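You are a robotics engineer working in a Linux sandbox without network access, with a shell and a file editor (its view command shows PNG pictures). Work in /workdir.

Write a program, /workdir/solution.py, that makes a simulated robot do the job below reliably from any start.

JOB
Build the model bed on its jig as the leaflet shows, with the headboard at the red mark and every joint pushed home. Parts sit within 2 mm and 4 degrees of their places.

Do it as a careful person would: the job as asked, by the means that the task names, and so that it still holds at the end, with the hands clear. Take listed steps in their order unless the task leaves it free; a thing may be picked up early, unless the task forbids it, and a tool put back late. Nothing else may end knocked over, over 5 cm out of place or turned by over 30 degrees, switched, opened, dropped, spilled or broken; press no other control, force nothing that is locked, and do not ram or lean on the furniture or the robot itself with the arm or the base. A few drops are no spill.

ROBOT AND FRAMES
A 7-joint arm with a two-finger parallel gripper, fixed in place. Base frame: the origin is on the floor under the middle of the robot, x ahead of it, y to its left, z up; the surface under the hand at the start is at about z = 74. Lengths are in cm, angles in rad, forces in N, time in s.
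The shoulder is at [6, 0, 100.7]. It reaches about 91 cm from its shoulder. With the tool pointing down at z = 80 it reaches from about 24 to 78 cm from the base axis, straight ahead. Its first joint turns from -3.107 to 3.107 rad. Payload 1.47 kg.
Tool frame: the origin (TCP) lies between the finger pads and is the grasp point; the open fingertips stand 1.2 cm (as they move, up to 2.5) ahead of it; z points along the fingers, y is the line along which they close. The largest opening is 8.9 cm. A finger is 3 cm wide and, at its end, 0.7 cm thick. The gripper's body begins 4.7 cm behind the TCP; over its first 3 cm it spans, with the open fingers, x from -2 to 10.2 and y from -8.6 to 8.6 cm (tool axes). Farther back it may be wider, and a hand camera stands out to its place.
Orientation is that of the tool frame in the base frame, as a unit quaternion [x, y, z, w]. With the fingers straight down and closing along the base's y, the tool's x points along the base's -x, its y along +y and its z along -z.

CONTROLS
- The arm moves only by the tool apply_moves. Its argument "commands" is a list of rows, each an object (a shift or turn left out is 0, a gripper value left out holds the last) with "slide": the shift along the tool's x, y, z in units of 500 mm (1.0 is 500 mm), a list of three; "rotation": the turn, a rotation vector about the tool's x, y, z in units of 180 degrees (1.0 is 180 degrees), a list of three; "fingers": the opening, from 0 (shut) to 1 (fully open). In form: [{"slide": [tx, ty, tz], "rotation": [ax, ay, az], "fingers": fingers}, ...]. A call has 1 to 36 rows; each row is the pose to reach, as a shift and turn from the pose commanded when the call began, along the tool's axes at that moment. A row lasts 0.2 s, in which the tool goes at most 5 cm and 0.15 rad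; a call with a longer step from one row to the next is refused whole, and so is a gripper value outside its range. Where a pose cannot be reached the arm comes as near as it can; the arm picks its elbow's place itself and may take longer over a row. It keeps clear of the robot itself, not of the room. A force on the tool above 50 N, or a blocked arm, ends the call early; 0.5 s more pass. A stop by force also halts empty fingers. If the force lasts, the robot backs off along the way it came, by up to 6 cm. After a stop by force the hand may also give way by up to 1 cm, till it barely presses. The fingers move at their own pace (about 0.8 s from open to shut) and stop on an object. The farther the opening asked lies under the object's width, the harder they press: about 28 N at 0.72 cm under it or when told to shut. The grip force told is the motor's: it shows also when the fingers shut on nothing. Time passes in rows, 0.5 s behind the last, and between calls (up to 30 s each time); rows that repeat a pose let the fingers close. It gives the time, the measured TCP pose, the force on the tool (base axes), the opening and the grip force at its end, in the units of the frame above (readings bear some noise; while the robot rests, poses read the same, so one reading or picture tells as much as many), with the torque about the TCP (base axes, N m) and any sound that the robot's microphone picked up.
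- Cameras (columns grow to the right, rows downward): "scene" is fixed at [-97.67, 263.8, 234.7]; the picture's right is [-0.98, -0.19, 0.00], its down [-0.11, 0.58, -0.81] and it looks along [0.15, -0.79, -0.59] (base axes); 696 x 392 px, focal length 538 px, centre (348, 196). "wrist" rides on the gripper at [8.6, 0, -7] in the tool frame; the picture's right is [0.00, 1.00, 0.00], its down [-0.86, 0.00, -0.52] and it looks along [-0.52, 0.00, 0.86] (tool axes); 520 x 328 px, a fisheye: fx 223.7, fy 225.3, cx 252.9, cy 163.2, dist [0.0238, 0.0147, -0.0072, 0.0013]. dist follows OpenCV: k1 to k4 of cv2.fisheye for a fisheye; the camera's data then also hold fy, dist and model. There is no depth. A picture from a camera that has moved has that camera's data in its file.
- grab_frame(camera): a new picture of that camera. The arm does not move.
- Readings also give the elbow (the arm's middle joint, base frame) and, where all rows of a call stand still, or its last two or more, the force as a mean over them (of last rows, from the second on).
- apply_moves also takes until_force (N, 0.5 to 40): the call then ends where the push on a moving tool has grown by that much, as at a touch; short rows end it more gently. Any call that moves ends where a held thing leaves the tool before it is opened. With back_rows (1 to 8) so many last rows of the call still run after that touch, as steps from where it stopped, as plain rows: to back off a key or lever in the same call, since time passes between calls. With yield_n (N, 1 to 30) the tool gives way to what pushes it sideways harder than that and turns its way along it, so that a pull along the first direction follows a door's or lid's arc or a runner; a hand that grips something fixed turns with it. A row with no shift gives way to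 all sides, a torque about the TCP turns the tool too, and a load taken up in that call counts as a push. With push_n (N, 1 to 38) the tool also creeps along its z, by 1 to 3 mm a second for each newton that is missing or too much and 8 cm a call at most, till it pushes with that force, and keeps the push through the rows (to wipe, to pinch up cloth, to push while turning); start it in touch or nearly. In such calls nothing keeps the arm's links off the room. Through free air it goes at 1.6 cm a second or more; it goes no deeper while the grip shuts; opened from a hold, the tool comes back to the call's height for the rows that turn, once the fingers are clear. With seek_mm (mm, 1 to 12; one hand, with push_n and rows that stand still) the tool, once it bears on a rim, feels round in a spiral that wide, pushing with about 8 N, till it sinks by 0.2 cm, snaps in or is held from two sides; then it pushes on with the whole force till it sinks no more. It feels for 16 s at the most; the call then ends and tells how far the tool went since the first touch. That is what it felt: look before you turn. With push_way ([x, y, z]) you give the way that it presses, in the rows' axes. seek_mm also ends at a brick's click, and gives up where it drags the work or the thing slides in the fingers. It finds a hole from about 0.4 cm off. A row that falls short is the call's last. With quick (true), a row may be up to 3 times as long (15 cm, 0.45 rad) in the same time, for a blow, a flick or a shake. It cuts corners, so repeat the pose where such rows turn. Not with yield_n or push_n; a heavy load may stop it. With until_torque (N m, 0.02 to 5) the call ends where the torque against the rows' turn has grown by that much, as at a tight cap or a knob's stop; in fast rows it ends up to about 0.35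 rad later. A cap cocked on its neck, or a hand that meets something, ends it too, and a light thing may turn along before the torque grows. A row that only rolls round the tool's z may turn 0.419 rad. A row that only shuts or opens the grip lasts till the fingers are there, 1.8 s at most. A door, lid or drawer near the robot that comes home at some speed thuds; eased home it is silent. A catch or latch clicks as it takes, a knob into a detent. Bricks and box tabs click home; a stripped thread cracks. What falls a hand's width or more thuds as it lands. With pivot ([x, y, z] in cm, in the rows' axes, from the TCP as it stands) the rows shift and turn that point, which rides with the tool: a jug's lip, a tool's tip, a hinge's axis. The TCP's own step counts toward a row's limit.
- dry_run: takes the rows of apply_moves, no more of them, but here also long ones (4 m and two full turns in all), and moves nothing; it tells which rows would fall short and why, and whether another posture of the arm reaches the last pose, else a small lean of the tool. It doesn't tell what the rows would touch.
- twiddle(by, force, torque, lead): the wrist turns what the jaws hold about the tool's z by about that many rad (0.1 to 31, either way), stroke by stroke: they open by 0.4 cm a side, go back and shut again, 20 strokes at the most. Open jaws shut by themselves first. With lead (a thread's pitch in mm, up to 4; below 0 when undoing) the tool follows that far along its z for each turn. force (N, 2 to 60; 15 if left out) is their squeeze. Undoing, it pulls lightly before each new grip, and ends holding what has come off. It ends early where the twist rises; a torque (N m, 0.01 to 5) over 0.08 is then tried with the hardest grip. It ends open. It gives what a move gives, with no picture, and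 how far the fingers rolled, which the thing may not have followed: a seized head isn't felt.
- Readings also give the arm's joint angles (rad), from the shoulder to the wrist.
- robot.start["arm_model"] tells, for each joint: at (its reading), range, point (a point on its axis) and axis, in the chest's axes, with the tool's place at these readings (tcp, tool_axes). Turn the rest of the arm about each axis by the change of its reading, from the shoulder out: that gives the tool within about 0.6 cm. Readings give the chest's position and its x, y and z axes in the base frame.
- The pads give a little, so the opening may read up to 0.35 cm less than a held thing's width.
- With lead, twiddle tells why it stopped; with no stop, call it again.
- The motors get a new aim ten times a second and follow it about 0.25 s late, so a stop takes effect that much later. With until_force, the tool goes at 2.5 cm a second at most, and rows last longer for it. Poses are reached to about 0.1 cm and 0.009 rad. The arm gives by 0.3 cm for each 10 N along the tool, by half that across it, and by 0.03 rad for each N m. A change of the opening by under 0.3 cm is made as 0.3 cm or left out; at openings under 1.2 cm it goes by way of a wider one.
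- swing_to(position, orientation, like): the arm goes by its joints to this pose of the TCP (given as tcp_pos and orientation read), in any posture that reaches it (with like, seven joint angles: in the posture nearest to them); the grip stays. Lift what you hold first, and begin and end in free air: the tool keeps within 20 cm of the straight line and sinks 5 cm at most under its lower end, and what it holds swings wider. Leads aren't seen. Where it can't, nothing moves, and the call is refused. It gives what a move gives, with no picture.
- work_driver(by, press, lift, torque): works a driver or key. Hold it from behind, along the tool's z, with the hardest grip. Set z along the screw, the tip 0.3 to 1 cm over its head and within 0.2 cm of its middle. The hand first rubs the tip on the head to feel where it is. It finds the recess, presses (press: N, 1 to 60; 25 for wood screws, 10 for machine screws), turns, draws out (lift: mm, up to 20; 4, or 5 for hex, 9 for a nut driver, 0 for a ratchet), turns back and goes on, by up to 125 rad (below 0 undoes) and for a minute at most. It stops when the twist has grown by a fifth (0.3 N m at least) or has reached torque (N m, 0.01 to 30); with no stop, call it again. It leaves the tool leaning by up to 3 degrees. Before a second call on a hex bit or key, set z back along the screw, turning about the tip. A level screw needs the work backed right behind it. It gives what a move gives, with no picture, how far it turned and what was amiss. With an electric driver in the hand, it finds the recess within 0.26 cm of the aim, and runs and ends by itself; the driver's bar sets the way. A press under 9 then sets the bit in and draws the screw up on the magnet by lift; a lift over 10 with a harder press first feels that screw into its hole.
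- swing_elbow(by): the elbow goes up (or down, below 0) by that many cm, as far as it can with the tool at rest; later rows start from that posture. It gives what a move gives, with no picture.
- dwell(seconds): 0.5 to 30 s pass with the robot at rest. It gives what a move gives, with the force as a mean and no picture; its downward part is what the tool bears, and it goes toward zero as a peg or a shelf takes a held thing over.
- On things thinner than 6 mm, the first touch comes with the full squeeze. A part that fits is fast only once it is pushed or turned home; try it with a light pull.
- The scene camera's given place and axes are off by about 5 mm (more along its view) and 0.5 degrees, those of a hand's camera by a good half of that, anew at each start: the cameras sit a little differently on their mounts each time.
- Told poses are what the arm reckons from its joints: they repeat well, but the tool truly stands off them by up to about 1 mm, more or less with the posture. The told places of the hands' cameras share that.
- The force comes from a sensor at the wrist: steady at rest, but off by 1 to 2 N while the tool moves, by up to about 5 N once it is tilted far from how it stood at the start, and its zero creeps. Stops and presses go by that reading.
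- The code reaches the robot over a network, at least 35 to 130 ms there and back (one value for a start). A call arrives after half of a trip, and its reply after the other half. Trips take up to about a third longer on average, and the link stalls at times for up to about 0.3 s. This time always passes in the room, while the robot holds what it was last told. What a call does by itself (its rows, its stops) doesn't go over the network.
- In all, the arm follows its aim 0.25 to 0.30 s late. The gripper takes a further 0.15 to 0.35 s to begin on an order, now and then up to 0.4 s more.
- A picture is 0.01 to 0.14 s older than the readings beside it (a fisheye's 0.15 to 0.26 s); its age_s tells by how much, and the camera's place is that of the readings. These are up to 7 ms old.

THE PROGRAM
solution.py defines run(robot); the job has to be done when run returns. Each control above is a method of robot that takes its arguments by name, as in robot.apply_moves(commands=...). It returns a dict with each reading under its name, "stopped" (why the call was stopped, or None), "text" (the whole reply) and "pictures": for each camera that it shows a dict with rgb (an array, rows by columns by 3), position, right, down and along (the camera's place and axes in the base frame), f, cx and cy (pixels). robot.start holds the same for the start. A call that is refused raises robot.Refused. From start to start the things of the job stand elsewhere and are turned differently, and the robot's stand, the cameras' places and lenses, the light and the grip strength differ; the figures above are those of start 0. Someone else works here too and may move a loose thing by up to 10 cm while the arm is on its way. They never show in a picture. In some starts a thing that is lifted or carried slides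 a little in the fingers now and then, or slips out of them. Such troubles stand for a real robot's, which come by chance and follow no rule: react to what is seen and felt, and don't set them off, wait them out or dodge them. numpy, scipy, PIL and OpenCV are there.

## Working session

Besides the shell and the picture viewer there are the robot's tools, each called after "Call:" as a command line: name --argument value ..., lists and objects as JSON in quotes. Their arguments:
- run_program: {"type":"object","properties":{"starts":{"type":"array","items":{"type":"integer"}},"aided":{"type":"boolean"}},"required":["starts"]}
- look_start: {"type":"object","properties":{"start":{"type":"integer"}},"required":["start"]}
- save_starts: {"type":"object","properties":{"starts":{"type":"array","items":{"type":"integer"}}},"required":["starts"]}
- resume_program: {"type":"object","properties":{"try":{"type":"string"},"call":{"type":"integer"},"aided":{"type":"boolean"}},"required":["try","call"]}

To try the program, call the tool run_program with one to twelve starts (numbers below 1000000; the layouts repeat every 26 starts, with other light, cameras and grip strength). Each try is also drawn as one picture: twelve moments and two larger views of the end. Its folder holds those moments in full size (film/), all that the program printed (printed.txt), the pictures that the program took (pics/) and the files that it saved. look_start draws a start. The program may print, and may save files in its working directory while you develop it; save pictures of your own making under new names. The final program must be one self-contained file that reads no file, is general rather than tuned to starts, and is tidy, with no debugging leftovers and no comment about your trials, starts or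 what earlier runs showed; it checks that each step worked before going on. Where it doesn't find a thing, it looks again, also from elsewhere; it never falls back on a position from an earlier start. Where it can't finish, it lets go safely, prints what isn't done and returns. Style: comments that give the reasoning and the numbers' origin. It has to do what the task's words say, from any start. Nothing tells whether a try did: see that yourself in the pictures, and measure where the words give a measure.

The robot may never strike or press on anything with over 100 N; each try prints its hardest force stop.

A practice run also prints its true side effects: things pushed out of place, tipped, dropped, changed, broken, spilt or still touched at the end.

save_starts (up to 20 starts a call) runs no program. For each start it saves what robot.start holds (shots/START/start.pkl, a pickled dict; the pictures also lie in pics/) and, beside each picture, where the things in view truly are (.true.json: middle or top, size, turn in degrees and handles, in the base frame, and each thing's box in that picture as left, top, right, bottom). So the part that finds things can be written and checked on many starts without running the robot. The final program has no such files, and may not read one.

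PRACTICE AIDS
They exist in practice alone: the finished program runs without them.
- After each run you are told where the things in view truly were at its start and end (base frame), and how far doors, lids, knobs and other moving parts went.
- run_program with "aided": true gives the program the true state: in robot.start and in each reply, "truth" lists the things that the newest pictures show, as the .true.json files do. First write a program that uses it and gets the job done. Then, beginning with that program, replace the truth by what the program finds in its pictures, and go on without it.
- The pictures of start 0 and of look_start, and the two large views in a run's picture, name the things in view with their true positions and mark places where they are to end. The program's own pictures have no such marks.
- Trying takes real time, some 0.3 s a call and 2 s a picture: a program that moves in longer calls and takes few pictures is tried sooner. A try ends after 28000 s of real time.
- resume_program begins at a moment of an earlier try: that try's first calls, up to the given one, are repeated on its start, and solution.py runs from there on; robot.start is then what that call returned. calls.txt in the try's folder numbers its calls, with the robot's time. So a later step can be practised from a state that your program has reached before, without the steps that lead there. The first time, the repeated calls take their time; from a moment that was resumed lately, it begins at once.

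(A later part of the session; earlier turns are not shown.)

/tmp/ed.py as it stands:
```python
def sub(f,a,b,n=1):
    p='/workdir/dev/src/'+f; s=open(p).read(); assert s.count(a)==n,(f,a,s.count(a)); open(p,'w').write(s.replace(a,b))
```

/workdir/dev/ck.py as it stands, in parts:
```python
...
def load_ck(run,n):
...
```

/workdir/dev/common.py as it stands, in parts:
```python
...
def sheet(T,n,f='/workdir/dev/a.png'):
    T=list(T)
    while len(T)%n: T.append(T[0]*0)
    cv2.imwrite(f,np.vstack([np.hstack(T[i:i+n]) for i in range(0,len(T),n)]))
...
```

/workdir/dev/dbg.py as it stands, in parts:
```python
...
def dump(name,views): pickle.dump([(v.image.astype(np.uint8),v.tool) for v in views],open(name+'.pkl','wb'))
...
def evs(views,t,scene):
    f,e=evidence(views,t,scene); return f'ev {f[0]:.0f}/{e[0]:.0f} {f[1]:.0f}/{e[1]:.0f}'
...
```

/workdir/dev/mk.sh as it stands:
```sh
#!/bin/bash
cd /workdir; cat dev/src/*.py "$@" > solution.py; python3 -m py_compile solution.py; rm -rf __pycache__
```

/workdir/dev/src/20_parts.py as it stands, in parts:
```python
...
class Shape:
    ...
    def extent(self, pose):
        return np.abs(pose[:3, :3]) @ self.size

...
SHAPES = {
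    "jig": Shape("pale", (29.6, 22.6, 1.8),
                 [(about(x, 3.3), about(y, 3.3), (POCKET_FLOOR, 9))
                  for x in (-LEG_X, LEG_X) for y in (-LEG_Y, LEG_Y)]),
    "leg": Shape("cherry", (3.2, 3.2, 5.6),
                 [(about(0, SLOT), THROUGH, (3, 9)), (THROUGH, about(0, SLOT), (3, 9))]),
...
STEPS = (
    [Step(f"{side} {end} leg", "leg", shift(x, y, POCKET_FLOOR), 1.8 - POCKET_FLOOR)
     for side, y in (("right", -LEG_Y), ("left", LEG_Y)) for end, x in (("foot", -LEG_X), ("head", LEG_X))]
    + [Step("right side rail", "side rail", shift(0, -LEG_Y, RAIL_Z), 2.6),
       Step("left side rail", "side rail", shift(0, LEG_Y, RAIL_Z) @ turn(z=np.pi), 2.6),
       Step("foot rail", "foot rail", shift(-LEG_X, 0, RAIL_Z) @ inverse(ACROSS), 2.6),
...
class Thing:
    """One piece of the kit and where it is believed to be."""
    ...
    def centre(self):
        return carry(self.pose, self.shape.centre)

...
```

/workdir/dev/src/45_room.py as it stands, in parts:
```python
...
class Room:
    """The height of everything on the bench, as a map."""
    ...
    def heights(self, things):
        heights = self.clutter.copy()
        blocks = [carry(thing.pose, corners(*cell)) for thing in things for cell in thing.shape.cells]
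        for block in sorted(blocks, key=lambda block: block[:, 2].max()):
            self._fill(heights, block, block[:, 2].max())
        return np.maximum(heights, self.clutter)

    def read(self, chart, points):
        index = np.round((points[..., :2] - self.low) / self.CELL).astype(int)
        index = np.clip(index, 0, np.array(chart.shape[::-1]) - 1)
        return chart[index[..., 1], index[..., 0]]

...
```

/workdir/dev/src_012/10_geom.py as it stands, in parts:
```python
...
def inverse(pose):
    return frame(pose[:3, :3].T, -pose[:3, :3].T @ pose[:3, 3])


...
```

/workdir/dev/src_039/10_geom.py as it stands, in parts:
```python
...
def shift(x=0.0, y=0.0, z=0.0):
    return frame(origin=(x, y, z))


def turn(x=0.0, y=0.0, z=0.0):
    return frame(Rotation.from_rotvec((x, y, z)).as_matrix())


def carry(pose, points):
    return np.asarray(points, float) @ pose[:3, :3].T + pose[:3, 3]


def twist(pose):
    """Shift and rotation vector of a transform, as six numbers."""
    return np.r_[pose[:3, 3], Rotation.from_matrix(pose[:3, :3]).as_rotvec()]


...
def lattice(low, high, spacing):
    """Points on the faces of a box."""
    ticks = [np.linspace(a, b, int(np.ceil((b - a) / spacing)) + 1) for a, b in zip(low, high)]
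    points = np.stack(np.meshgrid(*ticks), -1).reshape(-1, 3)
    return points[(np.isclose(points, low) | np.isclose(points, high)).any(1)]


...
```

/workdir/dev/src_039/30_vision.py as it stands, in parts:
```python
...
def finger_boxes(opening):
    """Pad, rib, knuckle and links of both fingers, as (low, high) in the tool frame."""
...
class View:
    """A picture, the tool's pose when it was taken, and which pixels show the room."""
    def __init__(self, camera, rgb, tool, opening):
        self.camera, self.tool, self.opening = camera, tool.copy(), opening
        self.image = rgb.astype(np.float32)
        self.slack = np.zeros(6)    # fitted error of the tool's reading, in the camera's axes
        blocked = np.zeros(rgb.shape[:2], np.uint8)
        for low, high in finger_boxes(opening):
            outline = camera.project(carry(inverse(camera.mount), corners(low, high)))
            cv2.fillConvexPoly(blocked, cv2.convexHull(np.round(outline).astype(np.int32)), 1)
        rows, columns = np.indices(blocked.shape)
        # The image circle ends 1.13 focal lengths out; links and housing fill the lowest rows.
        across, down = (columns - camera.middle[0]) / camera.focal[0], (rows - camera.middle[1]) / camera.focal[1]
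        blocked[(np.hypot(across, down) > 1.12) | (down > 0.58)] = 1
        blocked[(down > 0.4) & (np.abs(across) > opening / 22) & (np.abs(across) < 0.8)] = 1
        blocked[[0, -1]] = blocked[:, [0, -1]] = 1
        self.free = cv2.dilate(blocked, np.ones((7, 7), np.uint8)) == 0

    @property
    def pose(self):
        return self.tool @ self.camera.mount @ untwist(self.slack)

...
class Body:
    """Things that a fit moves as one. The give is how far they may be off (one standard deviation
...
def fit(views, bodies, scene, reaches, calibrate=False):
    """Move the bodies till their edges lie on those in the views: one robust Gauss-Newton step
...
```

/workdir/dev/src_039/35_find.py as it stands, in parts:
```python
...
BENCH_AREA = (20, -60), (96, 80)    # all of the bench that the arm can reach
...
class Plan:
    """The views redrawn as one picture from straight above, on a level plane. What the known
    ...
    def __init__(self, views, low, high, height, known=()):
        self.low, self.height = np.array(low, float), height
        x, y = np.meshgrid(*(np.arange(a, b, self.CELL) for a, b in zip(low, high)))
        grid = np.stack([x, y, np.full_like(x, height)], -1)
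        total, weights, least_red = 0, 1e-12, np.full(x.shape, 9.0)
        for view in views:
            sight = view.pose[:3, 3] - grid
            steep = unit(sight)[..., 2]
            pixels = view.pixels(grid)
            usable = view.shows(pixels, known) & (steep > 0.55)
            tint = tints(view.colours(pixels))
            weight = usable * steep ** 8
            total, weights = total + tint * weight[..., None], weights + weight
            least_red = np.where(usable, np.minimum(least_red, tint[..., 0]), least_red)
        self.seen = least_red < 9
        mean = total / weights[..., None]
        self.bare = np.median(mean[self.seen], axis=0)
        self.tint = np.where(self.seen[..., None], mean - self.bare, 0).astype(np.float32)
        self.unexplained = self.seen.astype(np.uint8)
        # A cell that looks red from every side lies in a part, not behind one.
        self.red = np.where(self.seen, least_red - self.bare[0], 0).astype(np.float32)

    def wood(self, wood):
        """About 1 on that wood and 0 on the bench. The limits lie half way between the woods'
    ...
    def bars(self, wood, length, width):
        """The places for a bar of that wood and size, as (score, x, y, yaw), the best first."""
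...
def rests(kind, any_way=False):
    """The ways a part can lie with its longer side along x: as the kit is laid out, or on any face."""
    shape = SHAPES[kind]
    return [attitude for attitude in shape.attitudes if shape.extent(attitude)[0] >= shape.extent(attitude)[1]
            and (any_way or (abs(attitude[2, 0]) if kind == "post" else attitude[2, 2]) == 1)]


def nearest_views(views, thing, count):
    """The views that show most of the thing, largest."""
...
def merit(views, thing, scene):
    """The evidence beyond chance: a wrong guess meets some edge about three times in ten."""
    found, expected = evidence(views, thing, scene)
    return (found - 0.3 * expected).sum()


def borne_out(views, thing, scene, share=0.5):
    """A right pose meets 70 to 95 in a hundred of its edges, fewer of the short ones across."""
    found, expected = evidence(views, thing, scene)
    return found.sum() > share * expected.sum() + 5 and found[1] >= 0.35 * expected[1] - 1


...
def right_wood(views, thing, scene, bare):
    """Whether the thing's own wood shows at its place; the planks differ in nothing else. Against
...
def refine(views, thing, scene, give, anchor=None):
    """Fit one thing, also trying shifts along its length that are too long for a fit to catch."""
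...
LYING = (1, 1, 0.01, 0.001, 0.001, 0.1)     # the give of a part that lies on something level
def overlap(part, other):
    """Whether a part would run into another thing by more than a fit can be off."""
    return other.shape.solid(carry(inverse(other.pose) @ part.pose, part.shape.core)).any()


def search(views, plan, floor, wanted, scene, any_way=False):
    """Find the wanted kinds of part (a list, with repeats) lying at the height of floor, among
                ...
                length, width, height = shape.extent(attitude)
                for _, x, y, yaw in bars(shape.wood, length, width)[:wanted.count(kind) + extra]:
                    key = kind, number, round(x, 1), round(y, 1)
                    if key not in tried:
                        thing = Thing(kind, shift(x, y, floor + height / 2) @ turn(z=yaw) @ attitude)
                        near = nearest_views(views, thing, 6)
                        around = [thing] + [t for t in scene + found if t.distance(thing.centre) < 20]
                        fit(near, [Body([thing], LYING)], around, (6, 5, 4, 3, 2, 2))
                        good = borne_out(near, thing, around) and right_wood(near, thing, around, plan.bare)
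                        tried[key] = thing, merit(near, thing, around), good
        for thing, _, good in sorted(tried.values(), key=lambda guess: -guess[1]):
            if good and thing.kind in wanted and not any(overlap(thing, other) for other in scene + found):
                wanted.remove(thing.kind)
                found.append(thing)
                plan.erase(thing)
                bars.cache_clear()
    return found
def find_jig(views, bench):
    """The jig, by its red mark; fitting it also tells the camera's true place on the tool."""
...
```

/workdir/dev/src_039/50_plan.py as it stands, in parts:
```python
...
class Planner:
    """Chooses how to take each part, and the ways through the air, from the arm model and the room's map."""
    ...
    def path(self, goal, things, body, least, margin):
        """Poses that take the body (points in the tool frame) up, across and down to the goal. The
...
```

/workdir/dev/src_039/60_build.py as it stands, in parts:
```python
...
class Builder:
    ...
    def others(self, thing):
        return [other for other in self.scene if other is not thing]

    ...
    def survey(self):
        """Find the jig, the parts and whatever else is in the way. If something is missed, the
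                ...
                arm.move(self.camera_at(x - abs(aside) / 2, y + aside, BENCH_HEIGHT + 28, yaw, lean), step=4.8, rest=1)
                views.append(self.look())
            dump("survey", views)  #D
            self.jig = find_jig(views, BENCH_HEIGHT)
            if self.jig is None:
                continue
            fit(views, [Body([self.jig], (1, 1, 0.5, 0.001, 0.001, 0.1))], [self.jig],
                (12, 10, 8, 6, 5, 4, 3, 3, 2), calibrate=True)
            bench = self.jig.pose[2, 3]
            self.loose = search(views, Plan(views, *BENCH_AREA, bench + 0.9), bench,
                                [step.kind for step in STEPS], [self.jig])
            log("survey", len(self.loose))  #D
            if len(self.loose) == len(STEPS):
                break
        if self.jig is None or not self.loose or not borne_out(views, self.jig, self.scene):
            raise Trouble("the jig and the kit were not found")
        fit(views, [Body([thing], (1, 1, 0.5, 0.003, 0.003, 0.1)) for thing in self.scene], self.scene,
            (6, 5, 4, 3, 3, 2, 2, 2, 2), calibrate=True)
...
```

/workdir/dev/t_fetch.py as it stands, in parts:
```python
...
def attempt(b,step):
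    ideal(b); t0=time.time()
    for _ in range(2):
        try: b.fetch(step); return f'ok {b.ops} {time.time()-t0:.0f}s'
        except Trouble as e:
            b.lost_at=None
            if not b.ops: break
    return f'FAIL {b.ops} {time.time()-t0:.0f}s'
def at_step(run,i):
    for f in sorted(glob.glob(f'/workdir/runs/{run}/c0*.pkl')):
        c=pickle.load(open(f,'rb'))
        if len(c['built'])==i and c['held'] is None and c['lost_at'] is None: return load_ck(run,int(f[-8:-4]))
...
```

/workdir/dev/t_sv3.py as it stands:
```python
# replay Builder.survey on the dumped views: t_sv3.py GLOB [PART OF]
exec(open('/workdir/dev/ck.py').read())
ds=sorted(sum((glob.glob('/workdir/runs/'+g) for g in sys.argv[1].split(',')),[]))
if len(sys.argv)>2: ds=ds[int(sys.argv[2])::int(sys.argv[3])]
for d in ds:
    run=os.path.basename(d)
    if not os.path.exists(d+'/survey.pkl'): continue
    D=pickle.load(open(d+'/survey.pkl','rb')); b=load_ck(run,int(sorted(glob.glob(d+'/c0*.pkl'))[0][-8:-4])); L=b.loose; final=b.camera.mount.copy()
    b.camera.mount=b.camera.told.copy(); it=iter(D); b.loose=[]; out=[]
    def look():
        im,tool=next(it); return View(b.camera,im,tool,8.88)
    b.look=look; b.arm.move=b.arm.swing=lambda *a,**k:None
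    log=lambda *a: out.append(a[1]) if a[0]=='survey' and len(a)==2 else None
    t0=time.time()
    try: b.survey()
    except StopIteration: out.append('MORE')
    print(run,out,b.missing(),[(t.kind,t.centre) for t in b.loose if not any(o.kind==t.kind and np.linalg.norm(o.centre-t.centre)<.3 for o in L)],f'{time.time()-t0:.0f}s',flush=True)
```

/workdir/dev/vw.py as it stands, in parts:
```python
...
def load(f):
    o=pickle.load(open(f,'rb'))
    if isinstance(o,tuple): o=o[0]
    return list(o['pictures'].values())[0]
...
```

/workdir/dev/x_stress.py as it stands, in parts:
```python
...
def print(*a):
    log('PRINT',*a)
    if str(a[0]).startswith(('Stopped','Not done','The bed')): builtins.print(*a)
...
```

```bash
cd /workdir; cat > /tmp/d.py <<'E'
exec(open('/workdir/dev/ck.py').read())
run='039_start113'; d='/workdir/runs/'+run
D=pickle.load(open(d+'/survey.pkl','rb')); b=load_ck(run,int(sorted(glob.glob(d+'/c0*.pkl'))[0][-8:-4])); cam=b.camera; final=cam.mount.copy(); cam.mount=cam.told.copy()
V=[View(cam,im,tool,8.88) for im,tool in D[:17]]
jig=find_jig(V,74)
fit(V,[Body([jig],(1,1,.5,.001,.001,.1))],[jig],(12,10,8,6,5,4,3,3,2),calibrate=True)
print(twist(inverse(final)@cam.mount),jig.centre)
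bench=jig.pose[2,3]; P=Plan(V,*BENCH_AREA,bench+.9); F=search(V,P,bench,[q.kind for q in STEPS],[jig]); print(len(F))
sh=SHAPES['post']
for att in rests('post'):
    l,w,h=sh.extent(att)
    for sc,x,y,yaw in P.bars(sh.wood,l,w)[:8]:
        t=Thing('post',shift(x,y,bench+h/2)@turn(z=yaw)@att); near=nearest_views(V,t,6); around=[t]+F+[jig]
        fit(near,[Body([t],LYING)],around,(6,5,4,3,2,2))
        print(f'{sc:.2f} {x:.1f} {y:.1f} {yaw:.2f}',t.centre,evs(near,t,around),borne_out(near,t,around),right_wood(near,t,around,P.bare),[o.kind for o in F if overlap(t,o)])
sheet([cv2.cvtColor((P.wood(sh.wood)*200*(.4+.6*P.unexplained)).astype(np.uint8)[::-1],cv2.COLOR_GRAY2BGR)],1)
E
python3 /tmp/d.py
```

```text
[ 0.01   0.086 -0.076  0.001 -0.     0.   ] [58.731  2.483 74.999]
19
0.69 83.0 63.2 0.54 [82.653 63.    75.099] ev 28/150 13/69 False True []
0.61 36.0 38.0 1.61 [35.963 38.006 75.095] ev 538/896 56/192 False True []
0.58 83.8 68.2 0.71 [83.726 68.135 75.099] ev 19/109 12/47 False True []
0.53 85.2 66.8 1.25 [85.06  66.424 75.099] ev 18/135 5/29 False True []
0.52 80.8 63.8 1.16 [80.793 63.91  75.099] ev 36/186 6/35 False True []
0.52 56.0 50.2 2.86 [56.011 50.202 75.098] ev 242/888 34/199 False True []
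0.46 39.0 54.8 1.61 [39.009 54.933 75.099] ev 289/873 60/184 False True []
0.44 39.0 49.0 1.52 [38.967 49.127 75.099] ev 182/870 39/214 False False []
0.69 83.0 63.2 0.54 [82.67  63.029 75.099] ev 20/137 15/72 False True []
0.61 36.0 38.0 1.61 [35.962 38.002 75.094] ev 623/901 50/197 False True []
0.58 83.8 68.2 0.71 [83.859 68.423 75.099] ev 21/101 15/47 False True []
0.53 85.2 66.8 1.25 [85.241 66.823 75.099] ev 16/139 3/28 False True []
0.52 80.8 63.8 1.16 [80.74  63.735 75.099] ev 39/190 8/42 False True []
0.52 56.0 50.2 2.86 [55.904 50.253 75.099] ev 234/854 37/189 False True []
0.46 39.0 54.8 1.61 [39.02  54.985 75.1  ] ev 304/887 53/186 False True []
0.44 39.0 49.0 1.52 [38.98  49.073 75.099] ev 176/870 44/213 False True []
```

View /workdir/dev/a.png

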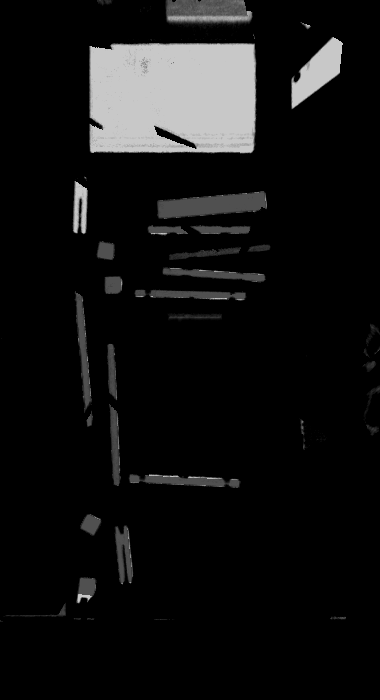

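```bash
cd /workdir; cat > /tmp/e.py <<'E'
exec(open('/tmp/ed.py').read())
sub('30_vision.py','''        blocked = np.zeros(rgb.shape[:2], np.uint8)
        for low, high in finger_boxes(opening):
''','''        self.free = self.unblocked()

    def unblocked(self):
        """The pixels that do not show the hand, going by the camera's mount as it is known now."""
        camera, opening = self.camera, self.opening
        blocked = np.zeros(self.image.shape[:2], np.uint8)
        for low, high in finger_boxes(opening):
''')
sub('30_vision.py','''        self.free = cv2.dilate(blocked, np.ones((7, 7), np.uint8)) == 0
''','''        return cv2.dilate(blocked, np.ones((7, 7), np.uint8)) == 0
''')
sub('60_build.py','''            bench = self.jig.pose[2, 3]
            self.loose = search(''','''            for view in views:
                view.free = view.unblocked()
            bench = self.jig.pose[2, 3]
            self.loose = search(''')
sub('35_find.py','''                        good = borne_out(near, thing, around) and right_wood''','''                        # With one end hidden in the plan, the guess is off along its length.
                        if not borne_out(near, thing, around) and merit(near, thing, around) > 150:
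                            refine(near, thing, around, LYING)
                        good = borne_out(near, thing, around) and right_wood''')
E
python3 /tmp/e.py; sync
(python3 dev/t_sv3.py '039_*,031_*,030_*' 0 2 > /tmp/o0.txt 2>&1 &  python3 dev/t_sv3.py '039_*,031_*,030_*' 1 2 > /tmp/o1.txt 2>&1; wait); cat /tmp/o0.txt /tmp/o1.txt
```

```text
030_start52 [20] [] [] 22s
030_start55 [20] [] [] 22s
030_start58 [20] [] [] 22s
030_start60 [20] [] [] 23s
030_start63 [20] [] [] 25s
030_start68 [20] [] [] 21s
031_start58 [20] [] [] 21s
031_start80 [20] [] [] 21s
031_start85 [20] [] [] 23s
031_start91 [20] [] [] 21s
031_start93 [20] [] [] 21s
031_start96 [20] [] [] 24s
039_start105 [20] [] [] 21s
039_start107 [20] [] [] 20s
039_start109 [20] [] [] 21s
039_start111 [20] [] [] 22s
039_start113 [20] [] [('post', array([36.004, 38.912, 75.021]))] 21s
039_start115 [20] [] [] 22s
030_start54 [20] [] [] 25s
030_start56 [20] [] [] 23s
030_start59 [20] [] [] 22s
030_start61 [20] [] [] 22s
030_start64 [20] [] [] 21s
030_start71 [20] [] [] 24s
031_start79 [20] [] [] 20s
031_start83 [20] [] [] 20s
031_start88 [20] [] [] 22s
031_start92 [20] [] [] 23s
031_start95 [20] [] [] 23s
031_start97 [20] [] [('cherry plank', array([73.999, 28.384, 74.962]))] 25s
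039_start106 [20] [] [] 21s
039_start108 [20] [] [] 19s
039_start110 [20] [] [] 22s
039_start112 [20] [] [] 22s
039_start114 [20] [] [] 23s
039_start97 [20] [] [('cherry plank', array([73.975, 28.345, 74.992]))] 23s
```

```bash
cd /workdir; cat > /tmp/d.py <<'E'
exec(open('/workdir/dev/t_fetch.py').read().split("if __name__")[0])
b=load_ck('039_start97',536)
P,j,L=pickle.load(open('/tmp/pl/97.pkl','rb'))
b.room=Room(P,Thing('jig',j),[Thing(*t) for t in L]+[t for t in b.loose if 'plank' in t.kind]); b.planner=Planner(b.arm,b.room,b.jig)
print(attempt(b,STEPS[18]))
E
python3 /tmp/d.py; cat dev/t_sim.py; cat dev/src/40_arm.py
```

```text
ok ['drag 2', 'cher 0.15'] 3s
# whole builds with only the kinematics emulated
exec(open('/workdir/dev/t4.py').read().split("if __name__")[0])
OUT=[]
def log(*a):
    if any(w in str(a[0]) for w in('SWING','TRAVEL','TROUBLE','drag')): OUT.append(' '.join(map(str,a))[:110])
class SimArm(Arm):
    def follow(s,poses,opening=None,**o):
        for p in poses:
            j=s.kinematics.solve(p,s.joints)
            if j is None: s.aim=s.pose; return 'out of reach'
            s.joints=j; s.pose=s.aim=p; s.worst=max(s.worst,abs(j[2])); s.low=min(s.low,j[5])
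        if opening is not None: s.opening=opening or s.w
    def swing(s,goal): s.joints=s.kinematics.solve(goal); s.pose=s.aim=goal
class Sim(Builder):
    def sight(s,doubt=0): return True
    def look_closely(s,t): pass
    def check(s,*a): pass
    def take_stock(s,*a): pass
    def look(s): pass
    def lower(s,pose,f): s.move(pose@s.hold); return 0
    def pick(s,t,g):
        s.arm.w=g.width; Builder.pick(s,t,g)
        tool=g.part@g.hold
        if g.goal is not None or g.cost>2.5: OUT.append(f'{t.kind} {g.cost:.1f} {desc(g)} j6 {s.arm.joints[5]:.1f}'+('' if g.goal is None else f'@{g.goal[0,3]:.0f},{g.goal[1,3]:.0f}'))
    def drag(s,t,tool,way):
        log('drag',t.kind,way); s.arm.w=0; s.travel(s.planner.within_reach(shift(z=7)@tool),0); s.arm.move(tool,shift(*way)@tool,shift(*way)@shift(z=7)@tool); t.pose=shift(*way)@t.pose
        s.travel(s.planner.vantage(s.camera_at(54,t.centre[1]*.7,98,0,.3),s.scene),8.88)
for n in map(int,sys.argv[1:]):
    F,P=setup(n); r=R(); r.start=pickle.load(open(f'/workdir/shots/{n}/start.pkl','rb')); OUT.clear(); t=time.time()
    b=Sim(r); a=b.arm=SimArm(r); a.worst=0; a.low=9; a.reply=dict(a.reply); a.swing(b.camera_at(54,2,102,-1.4,0))
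    b.jig=F[0]; b.loose=F[1:]; b.room=P.room; b.planner=Planner(a,P.room,F[0]); b.build()
    print(n,len(b.built),f'{time.time()-t:.0f}s j3 {a.worst:.1f} j6 {a.low:.1f}',' | '.join(OUT),flush=True)
# ----------------------------------------------------------------------------------------------
# The arm
# ----------------------------------------------------------------------------------------------

class Trouble(Exception):
    """A step did not go as planned."""


class Kinematics:
    """The arm model of robot.start, for choosing grips and postures that the arm can reach."""

    def __init__(self, start):
        model = start["arm_model"]
        chest = frame(np.array(start["chest axes"], float).T, start["chest position"])
        self.rest, self.range = np.array(model["at"]), np.array(model["range"])
        self.axes = unit(np.array(model["axis"]) @ chest[:3, :3].T)
        self.points = carry(chest, model["point"])
        axes = Rotation.from_matrix(np.array(model["tool_axes"]).T).as_matrix()
        self.tool = chest @ frame(axes, model["tcp"])
        self.shoulder = self.points[1]
        self.length = np.linalg.norm(np.diff(self.points[1::2], axis=0), axis=1).sum()
        self.wrist = carry(inverse(self.tool), self.points[5])

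    def forward(self, joints):
        turns = Rotation.from_rotvec(self.axes * (joints - self.rest)[:, None]).as_matrix()
        pose, axes, points = np.eye(4), [], []
        for rot, axis, point in zip(turns, self.axes, self.points):
            axes.append(pose[:3, :3] @ axis)
            points.append(carry(pose, point))
            pose = pose @ frame(rot, point - rot @ point)
        return pose @ self.tool, np.array(axes), np.array(points)

    def bearing(self, position):
        return np.arctan2(position[..., 1] - self.shoulder[1], position[..., 0] - self.shoulder[0])

    def spare(self, pose):
        """How much farther the arm could stretch. The wrist joint lies on a circle round the tool's z."""
        x, y, z = np.einsum("...ij,...i->j...", pose[..., :3, :3], self.shoulder - pose[..., :3, 3])
        return self.length - np.hypot(np.hypot(x, y) - np.hypot(*self.wrist[:2]), z - self.wrist[2])

    def swivel(self, pose):
        """The tool's yaw, counted from the direction away from the shoulder. Joint 7 is at
        about minus this, so it must never pass through half a turn."""
        return wrap(np.arctan2(pose[..., 0, 1], -pose[..., 1, 1]) - self.bearing(pose[..., :3, 3]))

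    def solve(self, pose, joints=None):
        """Joint angles for a tool pose, in the plain elbow-up posture unless others are given
        to start from; None if there are none."""
        if joints is None:
            joints = [self.bearing(pose[:3, 3]), 0.5, 0, 1.6, 0, 1.0, -self.swivel(pose)]
        joints = np.array(joints, float)
        for _ in range(40):
            now, axes, points = self.forward(joints)
            # 30 cm of shift weigh as much as 1 rad of turn.
            error = np.r_[(pose[:3, 3] - now[:3, 3]) / 30, twist(pose @ inverse(now))[3:]]
            if np.abs(error).max() < 5e-4:
                return joints
            jacobian = np.vstack([np.cross(axes, now[:3, 3] - points).T / 30, axes.T])
            step = jacobian.T @ np.linalg.solve(jacobian @ jacobian.T + 1e-3 * np.eye(6), error)
            step *= min(1, 0.4 / np.abs(step).max())
            joints = np.clip(joints + step, self.range[:, 0] + 0.05, self.range[:, 1] - 0.05)
        return None


class Arm:
    """Moves the tool along straight lines and keeps the newest readings."""

    def __init__(self, robot):
        self.robot = robot
        self.kinematics = Kinematics(robot.start)
        self.read(robot.start)
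        self.aim = self.pose.copy()

    def read(self, reply):
        self.reply = reply
        self.pose = frame(Rotation.from_quat(reply["orientation"]).as_matrix(), reply["tcp_pos"])
        self.force = np.array(reply["contact_force"], float)  #D
        self.opening = reply["grip_width"]
        self.joints = np.array(reply["joint angles"], float)

    def call(self, control, **arguments):
        try:
            self.read(getattr(self.robot, control)(**arguments))
        except self.robot.Refused as refusal:
            raise Trouble(f"the robot refused a move: {refusal}") from refusal

    def follow(self, poses, opening=None, **options):
        """One row for each pose. Returns None, or why the arm stopped on the way."""
        poses = list(poses)
        while poses:
            rows, sent, origin = [], [self.aim], inverse(self.aim)
            while poses and len(rows) < 36:
                step = twist(origin @ poses[0])
                if rows and (np.linalg.norm(step[3:]) > 2.8 or np.linalg.norm(step[:3]) > 140):
                    break
                rows.append({"slide": (step[:3] / 50).tolist(), "rotation": (step[3:] / np.pi).tolist()})
                if opening is not None:
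                    rows[-1]["fingers"] = float(np.clip(opening / FULL_OPENING, 0, 1))
                sent.append(poses.pop(0))
            self.call("apply_moves", commands=rows, **options)
            why = self.reply["stopped"] or ("out of reach" if "out of reach" in self.reply["text"] else None)
            if why:
                self.aim = self.halted(sent)
                return why
            self.aim = sent[-1]
        return None

    def halted(self, sent):
        """After a stop, the pose commanded lies on the rows' line, as far along as the tool got."""
        points = np.array([pose[:3, 3] for pose in sent])
        way = unit(points[-1] - points[0])
        aim = shift(*(way * (way @ (self.pose[:3, 3] - points[0])))) @ sent[0]
        error = twist(inverse(aim) @ self.pose)
        return aim if np.abs(error[:3]).max() < 0.3 and np.abs(error[3:]).max() < 0.02 else self.pose.copy()

    def settle(self):
        """In free air the tool scatters evenly round the pose commanded, which tells where that is."""
        self.aim = self.aim @ untwist(0.5 * twist(inverse(self.aim) @ self.pose))

    def line(self, start, goal, step=4.0):
        """Poses from start to goal, within the limits of a row (5 cm, 0.15 rad). The yaw goes
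        the way round that joint 7 allows."""
        kin = self.kinematics
        yaws = [kin.swivel(p) + kin.bearing(p[:3, 3]) for p in (start, goal)]
        tilts = [turn(z=-yaw) @ frame(p[:3, :3]) for yaw, p in zip(yaws, (start, goal))]
        tilt = twist(inverse(tilts[0]) @ tilts[1])[3:]
        way = goal[:3, 3] - start[:3, 3]
        angle = abs(yaws[1] - yaws[0]) + np.linalg.norm(tilt)
        count = int(np.ceil(max(np.linalg.norm(way) / step, angle / 0.14, 1e-6)))
        return [shift(*(start[:3, 3] + k * way)) @ turn(z=yaws[0] + k * (yaws[1] - yaws[0]))
                @ tilts[0] @ turn(*(k * tilt)) for k in np.arange(1, count + 1) / count]

    def move(self, *goals, step=4.0, rest=0, **options):
        """Go through the goals and stay there for so many rows; returns like follow."""
        poses = [self.aim]
        for goal in goals:
            poses += self.line(poses[-1], goal, step)
        return self.follow(poses[1:] + poses[-1:] * rest, **options)

    def wiggle(self):
        """Under a light push straight down, go once round a circle of 1.2 mm: that eases a part
        down a lead-in, and strains one that is already home by 5 N at most."""
        circle = [shift(0.12 * np.cos(a), 0.12 * np.sin(a)) @ self.aim for a in np.arange(13) * np.pi / 6]
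        self.follow([self.aim] * 3 + circle + [self.aim] * 2, push_n=8, push_way=(-self.aim[2, :3]).tolist())
        self.aim = self.pose.copy()

    def feel_round(self):
        """Under a light push straight down, spiral out by up to 4 mm till what is held sinks."""
        self.call("apply_moves", commands=[{}] * 3, push_n=8, seek_mm=4, push_way=(-self.aim[2, :3]).tolist())
        self.aim = self.pose.copy()

    def twisting(self, poses):
        """How far from its plain posture the arm would come out of these rows. It takes the least
        joint motion for each row, as solve does; near a straight wrist that can twist it up."""
        joints, plain = self.joints, self.kinematics.solve(poses[-1])
        for pose in poses:
            joints = self.kinematics.solve(pose, joints)
            if joints is None:
                return np.inf
        return 0 if plain is None else np.abs(joints - plain).max()

    def swing(self, goal):
        """Go by the joints, into the plain posture."""
        joints = self.kinematics.solve(goal)
        if joints is None:
            raise Trouble("a pose is out of reach")
        self.call("swing_to", position=goal[:3, 3].tolist(), like=joints.tolist(),
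                  orientation=Rotation.from_matrix(goal[:3, :3]).as_quat().tolist())
        self.aim = self.pose.copy()
```

```bash
cd /workdir; cat > dev/t_moved.py <<'E'
# parts moved by up to 10 cm: can the planner still get them? t_moved.py COUNT SEED
exec(open('/workdir/dev/t_fetch.py').read().split("if __name__")[0])
rng=np.random.default_rng(int(sys.argv[2])); runs=[os.path.basename(r) for r in sorted(glob.glob('/workdir/runs/03[01]_*')+glob.glob('/workdir/runs/039_*'))]; it=0
while it<int(sys.argv[1]):
    r=runs[rng.integers(len(runs))]; i=int(rng.integers(20)); s=int(r.split('start')[1])
    if sorted(q for q in runs if q.endswith(f'start{s}'))[-1]!=r: continue
    b=at_step(r,i); step=STEPS[i]
    if b is None: continue
    P,j,L=pickle.load(open(f'/tmp/pl/{s}.pkl','rb'))
    b.room=Room(P,Thing('jig',j),[Thing(*t) for t in L]); b.planner=Planner(b.arm,b.room,b.jig)
    c=[t for t in b.loose if t.kind==step.kind]
    if not c: continue
    t=c[rng.integers(len(c))]; b.loose=[o for o in b.loose if o is t or o.kind!=t.kind]
    H=b.room.heights(b.others(t)); p0=t.pose
    for _ in range(200):
        a=rng.random()*7; d=4+6*rng.random(); c0=carry(p0,t.shape.centre)
        pose=shift(d*np.cos(a),d*np.sin(a))@shift(*c0)@turn(z=rng.normal(0,.25))@shift(*-c0)@p0
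        pts=carry(pose,lattice(t.shape.low-.3,t.shape.high+.3,.3))
        if b.room.read(H,pts).max()<b.room.bench+.1 and carry(pose,t.shape.centre)[0]>b.jig.centre[0]-25: break
    else: continue
    it+=1; t.pose=pose; c=t.centre; out=attempt(b,step)
    print(r,i,step.name,c.round(1),'r',round(np.hypot(c[0]-6,c[1])),out,flush=True)
    if 'FAIL' in out: pickle.dump((r,i,t.kind,pose),open(f'/tmp/fail_{sys.argv[2]}_{it}.pkl','wb'))
E
nohup nice python3 dev/t_moved.py 500 1 > /tmp/moved1.txt 2>&1 &
cd /workdir; dev/mk.sh dev/dbg.py; cp -r dev/src dev/src_040; sync
```

```text
(no output)
```

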